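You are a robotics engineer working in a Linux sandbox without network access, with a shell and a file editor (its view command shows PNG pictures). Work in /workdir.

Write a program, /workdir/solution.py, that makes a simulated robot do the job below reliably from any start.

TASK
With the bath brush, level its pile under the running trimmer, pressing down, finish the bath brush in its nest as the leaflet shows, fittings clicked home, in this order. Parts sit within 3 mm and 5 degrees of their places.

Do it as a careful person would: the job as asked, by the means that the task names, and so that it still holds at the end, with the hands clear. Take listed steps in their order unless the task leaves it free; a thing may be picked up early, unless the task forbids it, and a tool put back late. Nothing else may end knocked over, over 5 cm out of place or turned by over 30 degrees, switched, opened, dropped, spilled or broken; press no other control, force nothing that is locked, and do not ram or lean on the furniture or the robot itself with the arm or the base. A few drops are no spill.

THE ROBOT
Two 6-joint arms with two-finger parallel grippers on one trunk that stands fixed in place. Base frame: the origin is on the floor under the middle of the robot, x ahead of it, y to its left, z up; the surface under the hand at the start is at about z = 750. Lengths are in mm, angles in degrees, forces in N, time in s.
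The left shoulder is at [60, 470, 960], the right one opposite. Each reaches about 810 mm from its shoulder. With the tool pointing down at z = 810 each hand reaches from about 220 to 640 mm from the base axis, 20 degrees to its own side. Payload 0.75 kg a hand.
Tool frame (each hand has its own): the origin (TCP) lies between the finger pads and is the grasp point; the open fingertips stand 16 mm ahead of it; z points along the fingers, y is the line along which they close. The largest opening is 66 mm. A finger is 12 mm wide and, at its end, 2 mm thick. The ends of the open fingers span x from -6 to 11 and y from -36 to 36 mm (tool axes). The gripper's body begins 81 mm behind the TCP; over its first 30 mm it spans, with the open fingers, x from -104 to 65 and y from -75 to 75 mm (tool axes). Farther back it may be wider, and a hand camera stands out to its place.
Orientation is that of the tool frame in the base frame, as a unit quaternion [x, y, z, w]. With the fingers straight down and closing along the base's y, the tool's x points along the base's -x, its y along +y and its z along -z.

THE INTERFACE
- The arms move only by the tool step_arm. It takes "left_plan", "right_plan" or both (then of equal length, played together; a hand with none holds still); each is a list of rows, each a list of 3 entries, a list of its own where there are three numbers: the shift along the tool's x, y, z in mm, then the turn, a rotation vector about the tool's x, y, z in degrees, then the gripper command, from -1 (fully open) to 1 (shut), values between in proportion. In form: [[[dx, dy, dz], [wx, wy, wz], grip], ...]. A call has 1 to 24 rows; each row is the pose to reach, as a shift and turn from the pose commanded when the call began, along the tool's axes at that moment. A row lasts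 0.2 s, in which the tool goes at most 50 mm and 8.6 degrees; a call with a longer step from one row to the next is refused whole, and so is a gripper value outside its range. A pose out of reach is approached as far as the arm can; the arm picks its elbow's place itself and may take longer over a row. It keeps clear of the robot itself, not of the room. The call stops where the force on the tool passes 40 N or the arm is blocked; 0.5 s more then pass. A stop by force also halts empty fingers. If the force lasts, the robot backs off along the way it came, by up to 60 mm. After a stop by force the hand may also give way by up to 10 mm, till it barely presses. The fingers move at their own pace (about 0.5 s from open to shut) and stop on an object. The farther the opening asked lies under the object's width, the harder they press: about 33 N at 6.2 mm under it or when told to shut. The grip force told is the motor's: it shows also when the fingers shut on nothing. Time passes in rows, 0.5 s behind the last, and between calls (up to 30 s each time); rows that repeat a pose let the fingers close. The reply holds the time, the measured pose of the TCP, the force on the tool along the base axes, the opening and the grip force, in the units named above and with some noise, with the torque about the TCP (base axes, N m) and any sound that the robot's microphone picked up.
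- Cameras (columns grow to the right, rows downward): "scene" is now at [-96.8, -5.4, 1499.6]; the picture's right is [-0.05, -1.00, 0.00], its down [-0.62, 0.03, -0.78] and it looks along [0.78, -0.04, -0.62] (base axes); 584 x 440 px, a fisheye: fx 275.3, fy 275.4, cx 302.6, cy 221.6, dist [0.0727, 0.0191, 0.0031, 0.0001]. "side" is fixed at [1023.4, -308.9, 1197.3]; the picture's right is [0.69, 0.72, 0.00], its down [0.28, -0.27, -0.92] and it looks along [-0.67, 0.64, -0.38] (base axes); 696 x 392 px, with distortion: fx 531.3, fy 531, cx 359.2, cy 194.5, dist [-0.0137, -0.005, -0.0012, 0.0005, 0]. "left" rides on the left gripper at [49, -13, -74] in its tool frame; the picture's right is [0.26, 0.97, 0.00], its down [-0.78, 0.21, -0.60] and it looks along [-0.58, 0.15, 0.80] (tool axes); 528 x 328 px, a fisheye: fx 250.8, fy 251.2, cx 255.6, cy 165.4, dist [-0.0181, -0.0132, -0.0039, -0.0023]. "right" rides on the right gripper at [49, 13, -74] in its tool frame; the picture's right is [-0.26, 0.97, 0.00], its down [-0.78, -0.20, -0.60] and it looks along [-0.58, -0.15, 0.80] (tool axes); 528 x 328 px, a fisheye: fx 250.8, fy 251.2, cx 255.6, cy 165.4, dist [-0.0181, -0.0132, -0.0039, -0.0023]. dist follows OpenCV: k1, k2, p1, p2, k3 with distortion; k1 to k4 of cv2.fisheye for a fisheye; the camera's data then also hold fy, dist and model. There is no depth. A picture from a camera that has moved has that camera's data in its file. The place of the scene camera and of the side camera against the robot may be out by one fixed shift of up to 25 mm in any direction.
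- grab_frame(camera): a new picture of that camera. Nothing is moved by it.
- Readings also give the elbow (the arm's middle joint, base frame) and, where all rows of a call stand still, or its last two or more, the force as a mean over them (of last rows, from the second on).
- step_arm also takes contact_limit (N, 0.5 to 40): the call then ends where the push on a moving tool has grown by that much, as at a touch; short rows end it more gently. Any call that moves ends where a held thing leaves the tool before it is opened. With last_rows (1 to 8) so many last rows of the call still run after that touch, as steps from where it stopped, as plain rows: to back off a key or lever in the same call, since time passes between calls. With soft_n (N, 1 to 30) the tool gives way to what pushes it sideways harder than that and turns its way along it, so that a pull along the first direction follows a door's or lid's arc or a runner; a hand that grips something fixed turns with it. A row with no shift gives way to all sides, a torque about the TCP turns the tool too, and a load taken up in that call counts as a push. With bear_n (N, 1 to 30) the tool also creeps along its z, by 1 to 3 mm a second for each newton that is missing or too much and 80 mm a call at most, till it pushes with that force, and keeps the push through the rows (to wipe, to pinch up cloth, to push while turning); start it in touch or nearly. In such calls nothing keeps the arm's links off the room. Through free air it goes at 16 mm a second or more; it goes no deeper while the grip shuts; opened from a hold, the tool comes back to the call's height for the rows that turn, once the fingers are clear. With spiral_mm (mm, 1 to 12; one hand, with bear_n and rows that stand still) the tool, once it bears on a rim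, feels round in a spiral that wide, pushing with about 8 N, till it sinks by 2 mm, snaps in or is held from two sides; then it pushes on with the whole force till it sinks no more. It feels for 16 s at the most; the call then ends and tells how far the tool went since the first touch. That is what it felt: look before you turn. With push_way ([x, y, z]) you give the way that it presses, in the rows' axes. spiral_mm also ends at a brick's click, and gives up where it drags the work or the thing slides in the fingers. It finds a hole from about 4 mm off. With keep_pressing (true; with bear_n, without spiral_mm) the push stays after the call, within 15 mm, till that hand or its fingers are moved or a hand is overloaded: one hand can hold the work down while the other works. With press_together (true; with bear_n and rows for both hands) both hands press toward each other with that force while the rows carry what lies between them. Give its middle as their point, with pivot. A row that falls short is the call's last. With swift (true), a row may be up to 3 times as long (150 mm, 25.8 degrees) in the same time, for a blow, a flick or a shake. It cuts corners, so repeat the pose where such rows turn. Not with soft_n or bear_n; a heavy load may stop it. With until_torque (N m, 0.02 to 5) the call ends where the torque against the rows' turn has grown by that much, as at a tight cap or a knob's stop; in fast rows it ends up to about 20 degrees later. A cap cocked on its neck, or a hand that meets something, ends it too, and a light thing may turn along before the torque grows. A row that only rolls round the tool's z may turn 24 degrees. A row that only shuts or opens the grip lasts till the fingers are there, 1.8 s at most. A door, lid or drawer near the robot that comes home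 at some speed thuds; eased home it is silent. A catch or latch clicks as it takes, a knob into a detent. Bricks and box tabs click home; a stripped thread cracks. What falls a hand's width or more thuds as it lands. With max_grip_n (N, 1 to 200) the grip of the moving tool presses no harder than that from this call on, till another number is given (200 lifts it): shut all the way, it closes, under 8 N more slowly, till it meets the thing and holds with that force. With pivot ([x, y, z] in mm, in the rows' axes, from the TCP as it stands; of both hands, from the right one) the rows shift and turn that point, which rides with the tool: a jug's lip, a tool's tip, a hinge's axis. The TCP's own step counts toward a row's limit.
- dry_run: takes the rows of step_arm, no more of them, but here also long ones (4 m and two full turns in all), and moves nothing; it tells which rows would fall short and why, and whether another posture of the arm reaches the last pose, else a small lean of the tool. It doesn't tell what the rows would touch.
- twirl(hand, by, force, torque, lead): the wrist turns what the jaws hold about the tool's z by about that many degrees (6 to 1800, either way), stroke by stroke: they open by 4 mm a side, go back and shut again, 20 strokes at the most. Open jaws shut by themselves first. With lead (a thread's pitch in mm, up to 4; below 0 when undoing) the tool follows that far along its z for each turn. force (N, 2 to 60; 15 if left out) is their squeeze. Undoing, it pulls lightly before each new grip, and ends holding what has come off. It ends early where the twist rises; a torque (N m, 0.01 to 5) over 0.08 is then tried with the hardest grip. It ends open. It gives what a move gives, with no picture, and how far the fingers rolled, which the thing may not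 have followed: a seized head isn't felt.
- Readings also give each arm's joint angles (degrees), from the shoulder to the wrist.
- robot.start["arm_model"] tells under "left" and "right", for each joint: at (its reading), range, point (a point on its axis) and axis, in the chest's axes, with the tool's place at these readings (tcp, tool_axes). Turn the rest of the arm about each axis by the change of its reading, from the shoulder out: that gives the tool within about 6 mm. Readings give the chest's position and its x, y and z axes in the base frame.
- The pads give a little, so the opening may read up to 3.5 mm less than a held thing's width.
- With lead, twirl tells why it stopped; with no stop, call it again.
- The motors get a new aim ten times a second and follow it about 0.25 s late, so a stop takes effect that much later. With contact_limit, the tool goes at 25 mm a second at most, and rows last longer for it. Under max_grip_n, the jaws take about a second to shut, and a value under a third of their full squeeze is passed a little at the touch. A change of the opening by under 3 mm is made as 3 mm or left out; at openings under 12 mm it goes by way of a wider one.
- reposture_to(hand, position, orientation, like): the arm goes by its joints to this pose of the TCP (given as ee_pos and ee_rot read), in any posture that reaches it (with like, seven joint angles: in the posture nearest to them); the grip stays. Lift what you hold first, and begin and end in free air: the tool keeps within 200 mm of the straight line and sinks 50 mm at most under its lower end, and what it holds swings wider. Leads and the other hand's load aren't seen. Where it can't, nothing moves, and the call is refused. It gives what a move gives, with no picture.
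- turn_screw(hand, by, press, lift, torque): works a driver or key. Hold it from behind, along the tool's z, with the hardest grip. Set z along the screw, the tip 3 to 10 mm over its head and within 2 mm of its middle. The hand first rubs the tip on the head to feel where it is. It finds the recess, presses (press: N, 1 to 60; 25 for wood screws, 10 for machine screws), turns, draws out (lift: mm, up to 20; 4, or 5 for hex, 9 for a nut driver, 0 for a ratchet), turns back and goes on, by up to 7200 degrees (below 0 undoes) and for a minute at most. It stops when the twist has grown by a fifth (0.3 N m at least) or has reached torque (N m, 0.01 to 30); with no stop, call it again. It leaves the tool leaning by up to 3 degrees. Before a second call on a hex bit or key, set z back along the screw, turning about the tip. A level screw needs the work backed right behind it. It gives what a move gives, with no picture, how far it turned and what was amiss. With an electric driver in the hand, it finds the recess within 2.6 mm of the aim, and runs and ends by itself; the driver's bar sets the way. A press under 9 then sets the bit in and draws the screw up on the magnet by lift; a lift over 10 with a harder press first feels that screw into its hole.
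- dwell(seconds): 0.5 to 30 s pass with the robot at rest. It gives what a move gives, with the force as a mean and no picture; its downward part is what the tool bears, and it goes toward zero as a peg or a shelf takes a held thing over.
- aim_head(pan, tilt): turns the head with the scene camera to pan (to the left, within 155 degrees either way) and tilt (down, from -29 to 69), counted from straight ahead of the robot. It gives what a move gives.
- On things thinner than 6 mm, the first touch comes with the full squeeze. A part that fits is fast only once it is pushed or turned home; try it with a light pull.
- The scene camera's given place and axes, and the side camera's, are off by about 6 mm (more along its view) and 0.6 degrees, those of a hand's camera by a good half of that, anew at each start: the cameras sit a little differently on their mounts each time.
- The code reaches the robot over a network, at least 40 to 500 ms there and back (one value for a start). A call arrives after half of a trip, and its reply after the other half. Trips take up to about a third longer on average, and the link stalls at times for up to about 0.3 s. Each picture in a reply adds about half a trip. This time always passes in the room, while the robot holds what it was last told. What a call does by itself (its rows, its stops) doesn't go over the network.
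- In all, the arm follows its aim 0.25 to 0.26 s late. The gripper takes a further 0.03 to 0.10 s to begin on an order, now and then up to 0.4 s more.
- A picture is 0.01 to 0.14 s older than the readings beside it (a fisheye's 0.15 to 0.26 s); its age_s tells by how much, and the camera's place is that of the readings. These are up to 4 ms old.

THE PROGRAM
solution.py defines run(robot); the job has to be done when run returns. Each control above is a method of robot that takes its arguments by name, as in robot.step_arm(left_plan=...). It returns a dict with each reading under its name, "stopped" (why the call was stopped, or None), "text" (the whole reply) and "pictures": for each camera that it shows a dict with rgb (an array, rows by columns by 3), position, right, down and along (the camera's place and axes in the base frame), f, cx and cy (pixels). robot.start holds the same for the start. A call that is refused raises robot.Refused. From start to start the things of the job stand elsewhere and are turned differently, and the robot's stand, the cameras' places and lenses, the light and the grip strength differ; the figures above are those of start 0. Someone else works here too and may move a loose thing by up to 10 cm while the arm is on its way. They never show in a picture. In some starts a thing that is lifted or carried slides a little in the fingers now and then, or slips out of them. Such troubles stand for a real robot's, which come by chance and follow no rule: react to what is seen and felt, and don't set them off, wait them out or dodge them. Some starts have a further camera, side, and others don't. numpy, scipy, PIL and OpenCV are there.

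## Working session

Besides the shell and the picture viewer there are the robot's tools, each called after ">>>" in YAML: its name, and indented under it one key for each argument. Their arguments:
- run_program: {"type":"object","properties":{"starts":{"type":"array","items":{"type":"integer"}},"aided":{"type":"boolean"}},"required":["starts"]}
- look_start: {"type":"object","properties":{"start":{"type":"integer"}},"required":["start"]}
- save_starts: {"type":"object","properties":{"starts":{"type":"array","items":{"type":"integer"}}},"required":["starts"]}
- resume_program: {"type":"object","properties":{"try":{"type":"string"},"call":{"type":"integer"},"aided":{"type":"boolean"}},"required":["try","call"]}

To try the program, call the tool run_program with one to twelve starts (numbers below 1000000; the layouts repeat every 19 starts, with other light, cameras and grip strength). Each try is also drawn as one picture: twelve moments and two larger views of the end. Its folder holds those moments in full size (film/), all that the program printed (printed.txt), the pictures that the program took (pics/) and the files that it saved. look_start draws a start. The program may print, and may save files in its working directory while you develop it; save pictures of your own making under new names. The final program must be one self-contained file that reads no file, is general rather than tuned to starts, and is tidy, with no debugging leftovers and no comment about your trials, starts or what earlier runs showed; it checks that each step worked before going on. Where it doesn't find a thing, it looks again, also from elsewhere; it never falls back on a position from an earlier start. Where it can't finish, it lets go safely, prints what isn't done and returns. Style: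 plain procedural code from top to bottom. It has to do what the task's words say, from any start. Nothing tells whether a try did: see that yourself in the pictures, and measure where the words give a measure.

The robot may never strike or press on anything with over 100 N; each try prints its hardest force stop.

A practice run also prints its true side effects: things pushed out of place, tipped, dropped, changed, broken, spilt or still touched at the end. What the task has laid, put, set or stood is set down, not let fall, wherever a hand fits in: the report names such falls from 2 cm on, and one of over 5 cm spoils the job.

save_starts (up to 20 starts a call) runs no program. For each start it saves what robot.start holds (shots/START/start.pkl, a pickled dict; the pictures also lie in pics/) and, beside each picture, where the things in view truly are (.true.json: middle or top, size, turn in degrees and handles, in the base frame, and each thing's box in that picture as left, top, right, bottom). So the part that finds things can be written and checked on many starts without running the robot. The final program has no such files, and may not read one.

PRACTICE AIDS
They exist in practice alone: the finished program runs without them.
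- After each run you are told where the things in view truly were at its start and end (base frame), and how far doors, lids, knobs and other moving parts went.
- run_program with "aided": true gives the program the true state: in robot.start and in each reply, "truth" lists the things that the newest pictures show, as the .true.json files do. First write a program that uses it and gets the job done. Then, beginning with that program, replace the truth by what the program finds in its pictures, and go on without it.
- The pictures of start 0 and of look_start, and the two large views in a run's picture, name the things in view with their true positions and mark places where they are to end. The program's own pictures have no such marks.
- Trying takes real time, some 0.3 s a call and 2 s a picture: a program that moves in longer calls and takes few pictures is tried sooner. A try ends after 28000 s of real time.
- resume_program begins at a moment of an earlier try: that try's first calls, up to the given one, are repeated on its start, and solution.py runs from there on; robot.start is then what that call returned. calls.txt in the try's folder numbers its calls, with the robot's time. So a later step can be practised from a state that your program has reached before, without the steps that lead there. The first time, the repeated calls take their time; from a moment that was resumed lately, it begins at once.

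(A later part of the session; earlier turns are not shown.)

```bash
cd /workdir; for d in runs/016_*; do echo $d; grep -E 'seek|TOUCH|MIS|Error|Trouble|TEXT' $d/printed.txt | cut -c1-150 | sed 's/^\[[0-9 s]*\]//; s/  */ /g' | tr '\n' ';'; echo; done
```

```text
runs/016_start10
 seek board 0.75 [407.8 21.7 766. 0. 0. -89.6]; seek trimmer 0.72 [948.7 63. 990.1 -0. -0.2 1.3]; seek leaflet 0.54 [338.6 530.1 750. 0. 0. -5.4]; TOUCH [40.8 -9.4 6.7]; TOUCH8 [40.9 -9.5 6.8] [ 2 5 12]; TOUCHL [ 41.1 -10.3 7. ]; MIS right [-0.3 -0.6 0.3 1.2 -0.6 -3.3] [-0.1 -0.1 -0. -0. -0. 0. ] TRUE [394 13 762] yaw -89.0 tilt 0 est-true [2.8 1.6 0. ];
runs/016_start11
 seek board 0.66 [416.2 116. 766. -0. -0. -93.8]; seek trimmer 0.8 [946.6 173.2 989. 0.3 0.1 2.3]; seek leaflet 0.53 [278.8 582.6 750. 0. 0. 4.7]; TOUCH [39.9 -9.5 0.9]; TOUCH8 [40.3 -9.3 0.8] [ 4 -4 13]; TOUCHL [39.4 -9.6 0.2]; MIS left [-1.4 0.4 -0.5 3. 2.9 -3.4] [-0.2 0.1 -0.1 0.1 0.1 0. ] TRUE [404 98 762] yaw -93.0 tilt 0 est-true [-6. -1.6 0. ];
runs/016_start12
 seek board 0.33 [ 428.2 -92. 766. -0. -0. -179.6]; seek board 0.76 [330. 32.1 766. -0. -0. -90.7]; seek trimmer 0.73 [864.9 110.2 991.1 -0.2 -0. 2.1]; seek leaflet 0.64 [254.7 514.4 750. 0. 0. 2.1]; TOUCH [ 41.5 -10. -0.2]; TOUCH8 [ 41.6 -10. -0.2] [ 2 3 13]; TOUCHL [42.1 -9.7 0.3]; MIS right [-0.2 0. 0.2 1.8 0.4 -1.7] [-0.1 0. -0. -0. 0. 0. ] TRUE [346 32 762] yaw -91.0 tilt 0 est-true [-6.8 2.5 0. ];
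runs/016_start13
 seek board 0.56 [332.7 141.6 766. -0. -0. -91.2]; seek trimmer 0.71 [851. 160.4 990.2 0.1 0.1 2.1]; seek leaflet 0.57 [220.5 599. 750. 0. 0. 6.2]; TOUCH [ 40.2 -10.3 0.8]; TOUCH8 [ 40.1 -10.3 0.8] [ 1 0 12]; TOUCHL [39.4 -9.6 0.6]; MIS left [-0.5 0.4 -0.5 0.4 -1. 1.7] [ 0. 0.1 0.3 -0. -0. 0. ] TRUE [315 139 762] yaw -91.0 tilt 0 est-true [8.2 2.1 0. ];
runs/016_start15
 seek board 0.6 [338.9 96.8 766. 0. 0. 89.8]; seek trimmer 0.78 [854.4 144.2 991.3 0. -0.2 2.5]; seek leaflet 0.57 [233.8 592.5 750. 0. 0. -0.3]; TOUCH [42.2 -6.9 0.6]; TOUCH8 [42.1 -6.8 0.5] [ 2 -3 11]; TOUCHL [42.1 -7.6 0.5]; MIS left [-0.4 0.6 -0.9 0. 1.8 0.1] [-0.2 0. 0. -0.1 0.1 0. ] TRUE [315 112 762] yaw 89.0 tilt 0 est-true [ 0.9 -1.4 0. ];
runs/016_start17
 seek board 0.78 [344.8 -30.7 766. 0. 0. 89.9]; seek trimmer 0.69 [887.8 26. 989.1 0. -0.2 1.3]; seek leaflet 0.57 [218.6 478.2 750. 0. 0. -2.4]; TOUCH [ 40.5 -10.6 0.4]; TOUCH8 [ 40.4 -10.8 0.2] [-2 2 10]; TOUCHL [40.4 -9.4 0.3]; MIS left [ 2. 0.3 0.5 -7.3 -0.4 -1. ] [ 0.3 -0.1 -0.2 -0.1 -0. 0. ] TRUE [344 -54 762] yaw 90.0 tilt 0 est-true [-0.9 9. 0. ];
runs/016_start2
 seek board 0.75 [344. 45.5 766. -0. -0. -91.7]; seek trimmer 0.75 [862.5 59.5 992.5 0.1 -0.1 1.4]; seek leaflet 0.67 [193.3 515.7 750. 0. 0. -0.2]; TOUCH [39.7 -8.8 1. ]; TOUCH8 [39.7 -8.8 1.1] [ 3 -6 14]; TOUCHL [ 40.3 -10. 0.8]; MIS left [ 0.1 0. 0.3 0.7 -2. -0.8] [ 0.1 0.1 0.1 0. -0.1 0. ] TRUE [363 40 762] yaw -91.0 tilt 0 est-true [ 1. -0.2 0. ];
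runs/016_start3
 seek board 0.73 [347.1 91.5 766. 0. 0. -89.7]; seek trimmer 0.76 [878.9 120.2 989.7 0.1 0. 1.9]; seek leaflet 0.71 [210.7 543.5 750. 0. 0. -1. ]; TOUCH [ 38.9 -11.9 -0.2]; TOUCH8 [ 38.7 -11.9 -0.2] [ 4 -5 13]; TOUCHL [ 38.1 -12. -0.4]; MIS left [ 1.5 0.4 -0.2 -4.5 0.7 -0.2] [ 0.3 -0.1 0.2 -0.1 -0. 0. ] TRUE [352 76 762] yaw -89.0 tilt 0 est-true [-4.5 3.7 0. ];
runs/016_start4
 seek board 0.75 [359.4 99.2 766. 0. 0. -86. ]; seek trimmer 0.74 [882.3 106.1 989.8 0.1 0. 2. ]; seek leaflet 0.73 [209.6 546.8 750. 0. 0. 0.3]; TOUCH [41.3 -8.1 11.1]; TOUCH8 [41.2 -8.1 11.1] [ 1 -1 12]; TOUCHL [41.4 -7.5 11.1]; MIS left [ 0.3 -0.6 -0.4 -1. -0.2 0.4] [ 0.1 -0. -0.3 -0. -0. 0. ] TRUE [362 100 762] yaw -86.0 tilt 0 est-true [ 2.8 -2.9 0. ];
runs/016_start5
 seek board 0.76 [405.1 -68.7 766. 0. 0. -89.1]; seek trimmer 0.71 [950. -2. 986.6 -0.3 -0.2 1.3]; seek leaflet 0.76 [310.4 449. 750. 0. 0. 6.1]; TOUCH [ 42.9 -10.8 0.6]; TOUCH8 [ 42.9 -10.9 0.6] [ 2 1 12]; TOUCHL [ 42.5 -11.1 0.4]; MIS right [-1.1 -0.1 0.2 2.6 -1.1 -1.8] [ 0.1 -0.2 0.3 -0. -0.1 0. ] TRUE [397 -58 762] yaw -89.0 tilt 0 est-true [3.4 0.1 0. ];
runs/016_start6
 seek board 0.72 [410.9 82.6 766. 0. 0. -89.9]; seek trimmer 0.75 [947.6 120.4 991.2 0.1 -0.2 2. ]; seek leaflet 0.59 [322.8 560.8 750. 0. 0. -4.9]; TOUCH [ 40.7 -10.3 0.7]; TOUCH8 [ 40.6 -10.2 0.7] [ 2 -2 14]; TOUCHL [ 40.3 -10.7 0.5]; MIS left [-0.2 0.3 -0.2 -0.2 -0.7 -1.6] [ 0.1 0.1 0.1 -0. -0. 0. ] TRUE [394 68 762] yaw -89.0 tilt 0 est-true [3.5 2.7 0. ];
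runs/016_start8
 seek board 0.75 [341.8 41.7 766. 0. 0. -88.1]; seek trimmer 0.73 [873.4 102. 989.5 -0. -0. 1.6]; seek leaflet 0.53 [202.1 480.8 750. 0. 0. 0.8]; TOUCH [ 39.9 -11. 0.3]; TOUCH8 [ 39.8 -10.9 0.3] [ 4 -7 12]; TOUCHL [ 39.9 -11.4 0.4]; MIS left [ 0.6 0.3 -0. -1.1 -0.2 0.6] [ 0. -0. 0.2 0. -0. 0. ] TRUE [354 45 762] yaw -88.0 tilt 0 est-true [-3. -0.8 0. ];
```

```bash
cd /workdir && ls && wc -l src/* && cat build.py && cat src/p1_shapes.py
```

```text
b1.py
b2.py
b3.py
b4.py
build.py
bundle.py
crop.py
e1.py
fake.py
geo.py
grid.py
keep
kin.py
lab.py
last.sh
lib0.py
lib1.py
mont.py
off1.py
off2.py
off3.py
off4.py
off5.py
pics
runs
setup_lay.py
shots
solution.py
src
src_v1
start0
t1.py
t2.py
t3.py
v
vis.py
x1.py
x2.py
x3.py
   89 src/dev.py
  200 src/p1_shapes.py
  293 src/p2_see.py
  286 src/p3_move.py
   69 src/p4_start.py
  276 src/p5_job.py
 1213 total
"""build.py [final | trial.py | -] [try call]"""
import sys,glob,pickle,base64
a=sys.argv[1:]
s=''.join(open(f).read() for f in sorted(glob.glob('/workdir/src/p[0-9]*.py')))
if a[:1]==['final']: s=s.rstrip()+'\n'
else:
    s+='\n'+open('/workdir/src/dev.py').read()
    if a and a[0]!='-': s+=open(a[0]).read()
    if len(a)>2: s+=f"\nCALL={a[2]}\nSTATE={base64.b64encode(pickle.load(open(f'/workdir/runs/{a[1]}/dev.pkl','rb'))['states'][int(a[2])])!r}\n"
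compile(s,'solution.py','exec'); open('/workdir/solution.py','w').write(s)
"""Level the pile of a bath brush under the trimmer, then finish the brush in its nest.

Wire models of the things are fitted to the edges in the pictures. One Kalman filter holds
their poses together with the errors of the arms and cameras. The arms are moved by their
joints, with sag, friction and the wanted push added to each command.
Lengths are in mm, angles in degrees and forces in N; a pose is a 4 x 4 matrix.
"""
import cv2
import numpy as np
from numpy.linalg import inv, norm
from scipy.spatial import ConvexHull
from scipy.spatial.transform import Rotation as Rot

RAD = np.pi / 180
HANDS = ('left', 'right')
SIDE = {'left': -1.0, 'right': 1.0}
BENCH_Z, BOARD_Z, TRIMMER_Z = 750.0, 766.0, 990.0
S = {}  # all that is known during a run


class Trouble(Exception):
    """A step cannot be done."""


class Lost(Trouble):
    """A part is not where it should be."""


# ---------------------------------------------------------------- poses

def frame(p=(0, 0, 0), R=np.eye(3)):
    p = np.asarray(p, float)
    T = np.zeros(np.broadcast_shapes(p.shape[:-1], R.shape[:-2]) + (4, 4))
    T[..., :3, :3], T[..., :3, 3], T[..., 3, 3] = R, p, 1
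    return T


def turn(axes, *angles):
    angles = np.stack(np.broadcast_arrays(*angles), -1).astype(float)
    R = Rot.from_euler(axes, angles.reshape(-1, len(axes)), degrees=True).as_matrix()
    return frame(R=R.reshape(angles.shape[:-1] + (3, 3)))


def flat(x=0.0, y=0.0, z=0.0, yaw=0.0):
    return frame(np.stack(np.broadcast_arrays(x, y, z), -1)) @ turn('Z', yaw)


def up(dz):
    return flat(z=dz)


def nudge(d):
    return frame(d[:3], Rot.from_rotvec(d[3:] * RAD).as_matrix())


def gap(T):
    return np.r_[T[:3, 3], Rot.from_matrix(T[:3, :3]).as_rotvec() / RAD]


def put(T, P):
    return np.asarray(P, float) @ T[:3, :3].T + T[:3, 3]


def heading(v):
    return np.arctan2(v[1], v[0]) / RAD


def lean(T):
    return np.arccos(np.clip(T[..., 2, 2], -1, 1)) / RAD


def adjoint(T):
    """Takes a small motion in the axes of T to the axes that T is given in."""
    A = np.zeros((6, 6))
    A[:3, :3] = A[3:, 3:] = T[:3, :3]
    A[:3, 3:] = np.cross(T[:3, 3], T[:3, :3].T).T * RAD
    return A


# ---------------------------------------------------------------- shapes

def ring(r, z, x=0.0, y=0.0, n=32):
    a = np.arange(n) * 2 * np.pi / n
    return np.c_[x + r * np.cos(a), y + r * np.sin(a), np.full(n, float(z))]


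def rect(x0, x1, y0, y1, z):
    return np.array([[x0, y0, z], [x1, y0, z], [x1, y1, z], [x0, y1, z]], float)


def solid(tone, *points):
    """A convex body. Its outline is sought in that tone; with no tone it only hides others."""
    v = np.vstack(points).astype(float)
    hull = ConvexHull(v)
    edges, faces = [], []
    for f, (corners, neighbours) in enumerate(zip(hull.simplices, hull.neighbors)):
        for k, g in enumerate(neighbours):
            if g > f and hull.equations[f, :3] @ hull.equations[g, :3] < 0.99999:
                edges.append(np.delete(corners, k))
                faces.append(hull.equations[[f, g]])
    planes = np.unique(hull.equations.round(4), axis=0)
    return dict(tone=tone, v=v, e=np.array(edges), faces=np.array(faces), planes=planes)


def box(tone, x0, x1, y0, y1, z0, z1):
    return solid(tone, rect(x0, x1, y0, y1, z0), rect(x0, x1, y0, y1, z1))


def post(tone, r, z0, z1, x=0.0, y=0.0, n=32):
    return solid(tone, ring(r, z0, x, y, n), ring(r, z1, x, y, n))


def mark(tone, v, closed=True):
    """A line or the rim of a hole on a face."""
    i = np.arange(len(v) if closed else len(v) - 1)
    return dict(tone=tone, v=v, e=np.c_[i, (i + 1) % len(v)])


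def finger(side):
    """A finger, from the middle of its tip's inner edge."""
    blade = [[5.05, 0, 0], [-5.05, 0, 0], [5.05, 1, 0], [-5.05, 1, 0],
             [15.45, 5.5, -50.8], [15.45, 22.4, -50.8], [-28.65, 6.3, -67.8], [-28.65, 20, -67.8]]
    knuckle = [ring(8.6, y, 14.7, -66.8, 12)[:, [0, 2, 1]] for y in (5, 26)]
    knuckle.append([[13.7, 4, -47], [13.7, 20, -47], [-10, 4, -52], [-30.4, 5, -66], [-30.4, 26, -66]])
    mirror = np.array([1, side, 1])
    return [solid('dark', mirror * blade), solid(None, mirror * np.vstack(knuckle)),
            box(None, -21, 17, 5 * side, 26 * side, -97, -67)]


NEST = flat(-165.1, -54.8)
PINS = put(NEST, [(x, side * y, 0) for x, y in ((-33.8, 33.7), (33.8, 33.7), (165.6, 22.6)) for side in (-1, 1)])
HANDLE_END, HANDLE_TOP = 195.5, 18.0
PAD_X, GRIP_X, RIVET_PITCH, EYELET_X = 64.0, 124.3, 27.5, 181.6
TABLE = np.array([[-231.8, -107, 0], [-245.8, 35.5, 0], [-135.6, 132.2, 0], [146, 133.7, 0], [143, -83, 0]])
CARD = np.array([[0, -208, 4], [0, 208, 4], [151, 208, 264], [151, -208, 264]])

# What the things look like. The origin of a loose part is the middle of its foot (the brush:
# of its head), that of the board lies in its top, that of the trimmer on its table under the drum.
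LOOKS = {
    'finger -': finger(-1),
    'finger +': finger(1),
    'board': [box('wood', -229, 229, -109, 109, -16, 0), box('dark', 74.7, 214.5, -4.8, 89.9, 0, 8),
              mark('line', put(NEST, ring(41.7, 0.4, n=64))),
              mark('line', put(NEST, rect(38, 194.6, -16.7, 16.7, 0.4)), closed=False)]
             + [post('grey', 3.6, 0, 7, x, y) for x, y, _ in PINS],
    'brush': [box('blue', 38, 195.1, -16.7, 16.7, 0, HANDLE_TOP), post('blue', 41.6, 0, 18),
              solid(None, ring(38, 16), ring(47, 46)),
              mark('dark', ring(3.8, HANDLE_TOP, PAD_X)), mark('dark', ring(5.45, HANDLE_TOP, EYELET_X))]
             + [mark('dark', ring(3.0, HANDLE_TOP, GRIP_X + k * RIVET_PITCH)) for k in (-1, 0, 1)],
    'grip': [box('brown', -41.6, 41.6, -12, 12, 0, 11)]
            + [mark('dark', ring(3.25, 11, k * RIVET_PITCH)) for k in (-1, 0, 1)],
    'rivet': [post('brass', 5.7, 22.8, 27.6), post('any', 3.0, 0, 22.8), mark('brass', ring(5.7, 27.6))],
    'pad': [post('red', 9.7, 11.7, 19.5), post('red', 3.5, 0, 11.7)],
    'eyelet': [post('any', 9, 17.3, 22.4), post('any', 5.3, 0, 17.3),
               mark('dark', ring(3.1, 22.4)), mark('grey', ring(9.05, 22.4))],
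    'loop': [solid('light', *[ring(8.8 + 2.2 * np.cos(a), 2.2 * np.sin(a), 0, 24.5)[:, [0, 2, 1]]
                              for a in np.linspace(-np.pi / 2, np.pi / 2, 7)]),
             post('light', 5.85, 14, 16), post('light', 3, 0, 14)],
    'trimmer': [solid('any', TABLE, TABLE - (0, 0, 5)),
                solid('dark', *[ring(20, y, 0, 54)[:, [0, 2, 1]] for y in (-70, 80)]),
                box('dark', -34, 25, -84, 84, 76, 104.5), box('light', -65.8, 23, -105, 88, 104.5, 111.7),
                box('any', -131.7, 130, 126.2, 203, 27.8, 85), post('red', 10.6, -185, 146.5, -109.5, 177.3),
                box('green', -128.8, 130, 145.5, 212.5, 146.5, 167.7), post('green', 36, -186, -6, -28.7, 4),
                post('green', 90, 20.7, 153, -12.4, 318.3), post('dark', 84.6, -120, 20.7, -12.4, 318.3),
                solid('green', *[ring(r, z, 9.3, 177.8) for r, z in ((62, 237), (66, 243), (62, 249))]),
                solid('dark', *[ring(15.3, x, 13.6, 218)[:, [2, 0, 1]] for x in (159, 167)]),
                post(None, 44, -240, -56, -285, 132.5)],
    'leaflet': [solid('light', CARD, CARD + (2, 0, -1))],
}

# What the arms have to keep clear of. The stacks of brushes stand at the trimmer's foot.
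BULK = {
    'room': [box(None, -900, 2000, -2000, 2000, 0, BENCH_Z), box(None, -400, 175, -700, 700, 0, 836),
             box(None, -200, -20, -90, 90, 0, 1600)]
            + [post(None, 85, 0, 1000, 60, y, 8) for y in (-470, 470)],
    'board': [box(None, -230, 230, -110, 110, -40, 0), box(None, 75, 215, -5, 90, -20, 8)]
             + [post(None, 4, -20, 7, x, y, 8) for x, y, _ in PINS],
    'leaflet': [solid(None, CARD, CARD * (1.15, 1, 0))],
    'trimmer': [solid(None, TABLE, TABLE - (0, 0, 12)), box(None, -66, 30, -110, 130, 80, 115),
                box(None, -131, 130, 126, 205, 28, 250), box(None, -172, -131, 132, 186, 54, 70),
                post(None, 13, -240, 28, -105, 176, 8), post(None, 98, -240, 160, -12, 318, 8),
                post(None, 48, -240, -56, -285, 132.5, 8), post(None, 48, -240, -104, -289, 318, 8),
                post(None, 48, -240, -194, -335, 8, 8), box(None, -235, 200, -420, 420, -240, -150)],
    'brush': [post(None, 48, 0, 46, n=8), box(None, 0, 196, -17, 17, 0, HANDLE_TOP)],
    'grip': [box(None, -42, 42, -12, 12, 0, 11)],
    'rivet': [post(None, 6, 0, 28, n=8)],
    'pad': [post(None, 10, 0, 20, n=8)],
    'eyelet': [post(None, 9, 0, 23, n=8)],
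    'loop': [box(None, -11, 11, -5, 5, 0, 36)],
}

# Where the parts are first looked for, in the axes of the board.
LAID_OUT = {'brush': (-164.5, 52.4), 'grip': (144.8, -54.8), 'rivet 1': (95, 15), 'rivet 2': (145, 15),
            'rivet 3': (195, 15), 'pad': (95, 70), 'eyelet': (145, 70), 'loop': (195, 70)}


def kind(name):
    return name[-8:] if 'finger' in name else name.split()[0]
```

```bash
cd /workdir && cat src/p2_see.py
```

```text
# ---------------------------------------------------------------- edges in a picture

TONES = {'any': (0, 0, 0), 'line': (0, 0, 0), 'dark': (-.5, -.5, -.5), 'light': (.3, .5, .7),
         'blue': (-1, 0, 1), 'wood': (1, 0, -1), 'brown': (0, -1, -.6), 'red': (1, -1, 0),
         'brass': (0, 1, -1), 'green': (-1.5, 1.5, 0), 'grey': (-1, 0, 1.3)}


def bend(pic, t):
    k, t2 = pic['dist'], np.minimum(t * t, 1.8)
    return 1 + t2 * (k[0] + t2 * (k[1] + t2 * (k[2] + t2 * k[3])))


def project(pic, X):
    """Pixels of points given in the axes of a fisheye camera."""
    r = np.hypot(X[..., 0], X[..., 1]) + 1e-9
    t = np.minimum(np.arctan2(r, X[..., 2]), 1.35)
    d = t * bend(pic, t) / r
    return np.stack([pic['f'] * X[..., 0] * d + pic['cx'], pic['fy'] * X[..., 1] * d + pic['cy']], -1)


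def on_level(pic, uv, z):
    """Where the rays of pixels meet the level z."""
    x, y = (uv[..., 0] - pic['cx']) / pic['f'], (uv[..., 1] - pic['cy']) / pic['fy']
    t = d = np.hypot(x, y) + 1e-9
    for _ in range(10):
        t = d / bend(pic, t)
    T = world(pic['camera'])
    ray = np.stack([x / d * np.sin(t), y / d * np.sin(t), np.cos(t)], -1) @ T[:3, :3].T
    return T[:3, 3] + ray * (z - T[2, 3]) / np.minimum(ray[..., 2:], -1e-3)


def hidden(part, eye, P):
    normals = part['planes'][:, :3]
    a, b = normals @ eye + part['planes'][:, 3] + 0.15, (P - eye) @ normals.T
    t = -a / np.where(b == 0, 1e-9, b)
    return np.where(b < 0, t, 0).max(1) < np.where(b >= 0, t, 1).min(1, initial=1)


def contour(pic, part, T):
    """Points 4 pixels apart on the contour of a part, with their pixels and outward normals."""
    v, e, eye = put(T, part['v']), part['e'], inv(T)[:, 3]
    if 'faces' in part:
        front = part['faces'] @ eye > 0
        e = e[front[:, 0] != front[:, 1]]
    t = np.linspace(0, 1, 17)[:, None]
    fine = v[e[:, 0], None] * (1 - t) + v[e[:, 1], None] * t
    fine /= norm(fine, axis=2, keepdims=True)
    arc = np.r_[0, np.cumsum(norm(np.diff(fine, axis=1), axis=2))] * pic['f']
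    t, i = np.modf(np.interp(np.arange(2, arc[-1], 4), arc, np.arange(len(arc)) / 16))
    a, b = v[e[i.astype(int)].T]
    X = a + (b - a) * t[:, None]
    uv = project(pic, X)
    n = (project(pic, X + (b - a) * 1e-3) - uv)[:, ::-1] * (1, -1)
    inward = project(pic, X + (v.mean(0) - X) * 1e-3) - uv
    n *= np.where((inward * n).sum(1) > 0, -1, 1)[:, None] / (norm(n, axis=1)[:, None] + 1e-12)
    return X, uv, n


def outline(pic, names):
    """The points of the named things' contours that should show in the picture."""
    back = inv(world(pic['camera']))
    poses = {name: back @ world(name) for name in S['shown']}
    rows = []
    for name in names:
        for part in LOOKS[kind(name)]:
            if part['tone']:
                X, uv, n = contour(pic, part, poses[name])
                rows.append((X, uv, n) + tuple(np.full(len(X), a) for a in (name, part['tone'], len(rows))))
    o = dict(zip(('X', 'uv', 'n', 'name', 'tone', 'part'), map(np.concatenate, zip(*rows))))
    size = np.array(pic['rgb'].shape[1::-1])
    ok = (o['X'][:, 2] > 0.58 * norm(o['X'], axis=1)) & ((o['uv'] > 4) & (o['uv'] < size - 5)).all(1)
    for name, T in poses.items():
        T = inv(T)
        P = put(T, o['X'])
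        for part in LOOKS[kind(name)]:
            if 'planes' in part:
                ok[ok] = ~hidden(part, T[:3, 3], P[ok])
    return {key: value[ok] for key, value in o.items()}


def edges(pic, o, reach):
    """For each point of an outline: how far out the best edge lies (pixels), and how clear it is."""
    s = np.arange(-reach - 2, reach + 2.01, 0.5)
    profile = 0
    for k in (-1.5, 0, 1.5):
        m = np.float32((o['uv'] + o['n'][:, ::-1] * (k, -k))[:, None] + s[:, None] * o['n'][:, None])
        profile = profile + cv2.remap(pic['smooth'], m, None, cv2.INTER_LINEAR, borderMode=cv2.BORDER_REPLICATE) / 3
    fall, s = profile[:, 2:-6] - profile[:, 6:-2], s[5:-5]
    sig = (fall * np.array([TONES[tone] for tone in o['tone']])[:, None]).sum(2)
    plain, line = o['tone'] == 'any', o['tone'] == 'line'
    sig[plain] = norm(fall[plain], axis=2)
    light = profile[line].sum(2)
    sig[line] = np.minimum(light[:, :-8], light[:, 8:]) - light[:, 4:-4]
    sig /= profile.mean((1, 2))[:, None] + 30
    a, b, c = sig[:, :-2], sig[:, 1:-1], sig[:, 2:]
    merit = np.sqrt(np.maximum(b, 0)) * ((b >= a) & (b > c)) * np.exp(-0.5 * (s / reach) ** 2)
    best = np.arange(len(merit)), merit.argmax(1)
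    a, b, c = a[best], b[best], c[best]
    off = s[best[1]] + 0.25 * np.clip((a - c) / np.minimum(a - 2 * b + c, -1e-9), -1, 1)
    return off, np.clip((b - 0.04) / 0.10, 0, 1) * (merit[best] > 0)


def nearness(pic, tone):
    """Half-size maps for 12 directions: how near an edge of that tone lies."""
    if tone not in pic:
        img = cv2.GaussianBlur(pic['smooth'], (0, 0), 0.7)
        level = cv2.blur(img.mean(2), (9, 9)) + 30
        g = img.mean(2) if tone in ('any', 'line') else img @ np.float32(TONES[tone])
        gx, gy, xx, xy, yy = (cv2.Sobel(g, -1, *order) / level for order in ((1, 0), (0, 1), (2, 0), (1, 1), (0, 2)))
        maps = []
        for u, v, _ in ring(1, 0, n=12).tolist():
            m = -gx * u - gy * v
            if tone == 'line':
                m = 2 * (xx * u * u + 2 * xy * u * v + yy * v * v) - abs(m)
            else:
                m = (abs(m) if tone == 'any' else m) - abs(gx * v - gy * u)
            m = cv2.dilate(np.clip((m - 0.08) / 0.2, 0, 1), np.ones((5, 5)))[::2, ::2]
            m = cv2.GaussianBlur(m, (0, 0), 1.3) - 0.6 * cv2.blur(m, (17, 17))
            maps.append(np.pad(m[1:-1, 1:-1], 1))
        pic[tone] = np.array(maps)
    return pic[tone]


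def search(pic, o, T, spread, n=1000):
    """The motion (in the axes T, drawn with that covariance) that lays an outline best on the edges."""
    rng = S['rng']
    some = rng.permutation(len(o['X']))[:150]
    tones, tone = np.unique(o['tone'][some], return_inverse=True)
    maps = np.array([nearness(pic, t) for t in tones])
    way = np.round(heading(o['n'][some].T) / 30).astype(int) % 12
    P, root = put(inv(T), o['X'][some]), np.linalg.cholesky(spread)
    draws = np.vstack([np.zeros(6), rng.normal(size=(2 * n, 6))])
    for k in range(6):
        d = draws @ root.T
        R = T[:3, :3] @ Rot.from_rotvec(d[:, 3:] * RAD).as_matrix()
        X = np.float32(P @ R.transpose(0, 2, 1) + put(T, d[:, :3])[:, None])
        uv = np.clip(project(pic, X) / 2 + 0.5, 0, np.array(maps.shape[:1:-1]) - 1).astype(int)
        merit = maps[tone, way, uv[..., 1], uv[..., 0]].mean(1) - 0.003 * (draws ** 2).sum(1)
        best = draws[np.argsort(-merit)[:40]]
        draws = np.vstack([best, rng.choice(best, n) + rng.normal(size=(n, 6)) * 0.5 * 0.62 ** k])
    return root @ best[0]


# ---------------------------------------------------------------- what is where

def place(name, parent, T, sd=(0,) * 6):
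    """Enter a pose in the filter, or start it afresh: T in its parent's axes, unsure by sd in its own."""
    if name in S['nodes']:
        at = S['nodes'][name]['at']
    else:
        at = slice(len(S['x']), len(S['x']) + 6)
        S['x'], S['cov'] = np.pad(S['x'], (0, 6)), np.pad(S['cov'], (0, 6))
    S['nodes'][name] = dict(parent=parent, T=T, at=at)
    S['x'][at] = S['cov'][at] = S['cov'][:, at] = 0
    doubt(name, sd)
    if kind(name) in LOOKS and name not in S['shown']:
        S['shown'].append(name)


def doubt(name, sd, keep=1.0):
    at = S['nodes'][name]['at']
    S['x'][at] *= keep
    S['cov'][at] *= keep
    S['cov'][:, at] *= keep
    S['cov'][at, at] += np.diag(np.square(sd))


def belief():
    return {key: S[key].copy() for key in ('nodes', 'x', 'cov', 'shown')}


def restore(kept):
    S.update({key: value.copy() for key, value in kept.items()})


def local(name):
    node = S['nodes'][name]
    x = S['x'][node['at']]
    if name.endswith('joints'):
        return arm(kind(name), S['q'][kind(name)] + x)
    return node['T'] @ nudge(x)


def world(name):
    return np.eye(4) if name == 'room' else world(S['nodes'][name]['parent']) @ local(name)


def between(a, b):
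    return inv(world(a)) @ world(b)


def rides_on(name, other):
    return name == other or name != 'room' and rides_on(S['nodes'][name]['parent'], other)


def twists(name):
    """How the pose moves, in the room's axes, with each entry of the filter's state."""
    if name == 'room':
        return np.zeros((6, len(S['x'])))
    node = S['nodes'][name]
    J, A = twists(node['parent']), adjoint(world(name))
    if name.endswith('joints'):
        A = A @ jacobian(kind(name), S['q'][kind(name)] + S['x'][node['at']])
    J[:, node['at']] = A
    return J


def align(pic, name, n=1000):
    """Lay a thing, with all that rides on it, roughly on the picture."""
    o = outline(pic, [other for other in S['shown'] if rides_on(other, name)])
    if len(o['X']) >= 8:
        J = adjoint(inv(world(name))) @ (twists(name) - twists(pic['camera']))
        spread = J @ S['cov'] @ J.T + 1e-6 * np.eye(6)
        d = search(pic, o, between(pic['camera'], name), spread, n)
        S['x'] += S['cov'] @ J.T @ np.linalg.solve(spread, d)


def fit(pic, names=None, rough=None, n=1000, loosen=(0,) * 6):
    """Update the filter from a picture. Tells for each thing what share of its outline was found."""
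    names, prior, cov = names or S['shown'], S['x'].copy(), S['cov']
    if rough:
        align(pic, rough, n)
        doubt(rough, loosen)
    for reach in (8, 6, 4, 3, 2, 2) if rough else (6, 4, 3, 2, 2):
        o = outline(pic, names)
        if len(o['X']) < 8:
            S['x'] = prior
            return dict.fromkeys(names, 0.0)
        off, clear = edges(pic, o, reach)
        g = np.stack([((project(pic, o['X'] + e / 100) - o['uv']) * o['n']).sum(1) * 100 for e in np.eye(3)], 1)
        G = np.c_[g, np.cross(o['X'], g) * RAD] @ adjoint(inv(world(pic['camera'])))
        weight = clear / (1 + (off / (0.3 * reach)) ** 2) / max(1, reach / 3) ** 2
        weight /= 1 + np.bincount(o['part'])[o['part']] / 25
        A, b, eye = np.zeros_like(cov), 0, twists(pic['camera'])
        for name in np.unique(o['name']):
            m, J = o['name'] == name, twists(name) - eye
            A += J.T @ (G[m].T * weight[m] @ G[m]) @ J
            b = b + J.T @ (G[m].T * weight[m] @ off[m])
        after = np.linalg.solve(np.eye(len(cov)) + cov @ A, cov)
        S['x'] = prior + after @ (b + A @ (S['x'] - prior))
    S['cov'] = (after + after.T) / 2
    found = clear * (abs(off) < 1.3)
    return {name: found[o['name'] == name].sum() / max(8, (o['name'] == name).sum()) for name in names}


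def camera_pose(pic):
    axes = np.array([pic['right'], pic['down'], pic['along']], float).T
    return frame(pic['position'], Rot.from_matrix(axes).as_matrix())


def picture(camera):
    pic = dict(S['robot'].grab_frame(camera=camera)['pictures'][camera], camera=camera + ' camera')
    pic['dist'] = [float(k) for k in pic['dist']]
    pic['smooth'] = cv2.GaussianBlur(np.float32(pic['rgb']), (0, 0), 0.7)
    if camera in HANDS:
        note_pose(camera, camera_pose(pic) @ inv(frame(TIPS) @ S['nodes'][pic['camera']]['T']), S['q'][camera])
    else:
        S['nodes'][pic['camera']]['T'] = camera_pose(pic)
    return pic


def patches(pic, colour, z):
    """The largest patches of a colour, as poses on the level z with x along their length."""
    img = pic['smooth']
    bright = img[img.sum(2) > np.percentile(img.sum(2), 75)]
    r, g, b = (img / np.median(bright, axis=0)).transpose(2, 0, 1)
    mask = {'wood': (r > 1.9 * b) & (g > 0.6 * r) & (r > 0.45), 'blue': (b > 1.35 * r + 0.03) & (b > 1.15 * g),
            'green': (g > 1.3 * r + 0.02) & (g > 0.95 * b)}[colour]
    _, label, stats, _ = cv2.connectedComponentsWithStats(
        cv2.morphologyEx(np.uint8(mask), cv2.MORPH_OPEN, np.ones((3, 3))))
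    poses = []
    for k in 1 + np.argsort(-stats[1:, cv2.CC_STAT_AREA])[:4]:
        P = on_level(pic, np.argwhere(label == k)[:, ::-1], z)
        middle, (length, width), yaw = cv2.minAreaRect(np.float32(P[:, :2]))
        poses.append(flat(*middle, z, yaw + 90 * (width > length)))
    return poses


def seek(pic, name, guesses, sd, enough, parent='room', n=1000):
    """Try a thing at several poses and keep the one that fits best. Tells how well."""
    before, best, best_share = belief(), None, -1
    for T in guesses:
        place(name, parent, inv(world(parent)) @ T, sd)
        share = fit(pic, [name], name, n, 5 * np.array(sd))[name]
        if share > best_share:
            best, best_share = belief(), share
        restore(before)
        if share > enough:
            break
    restore(best or before)
    return best_share
```

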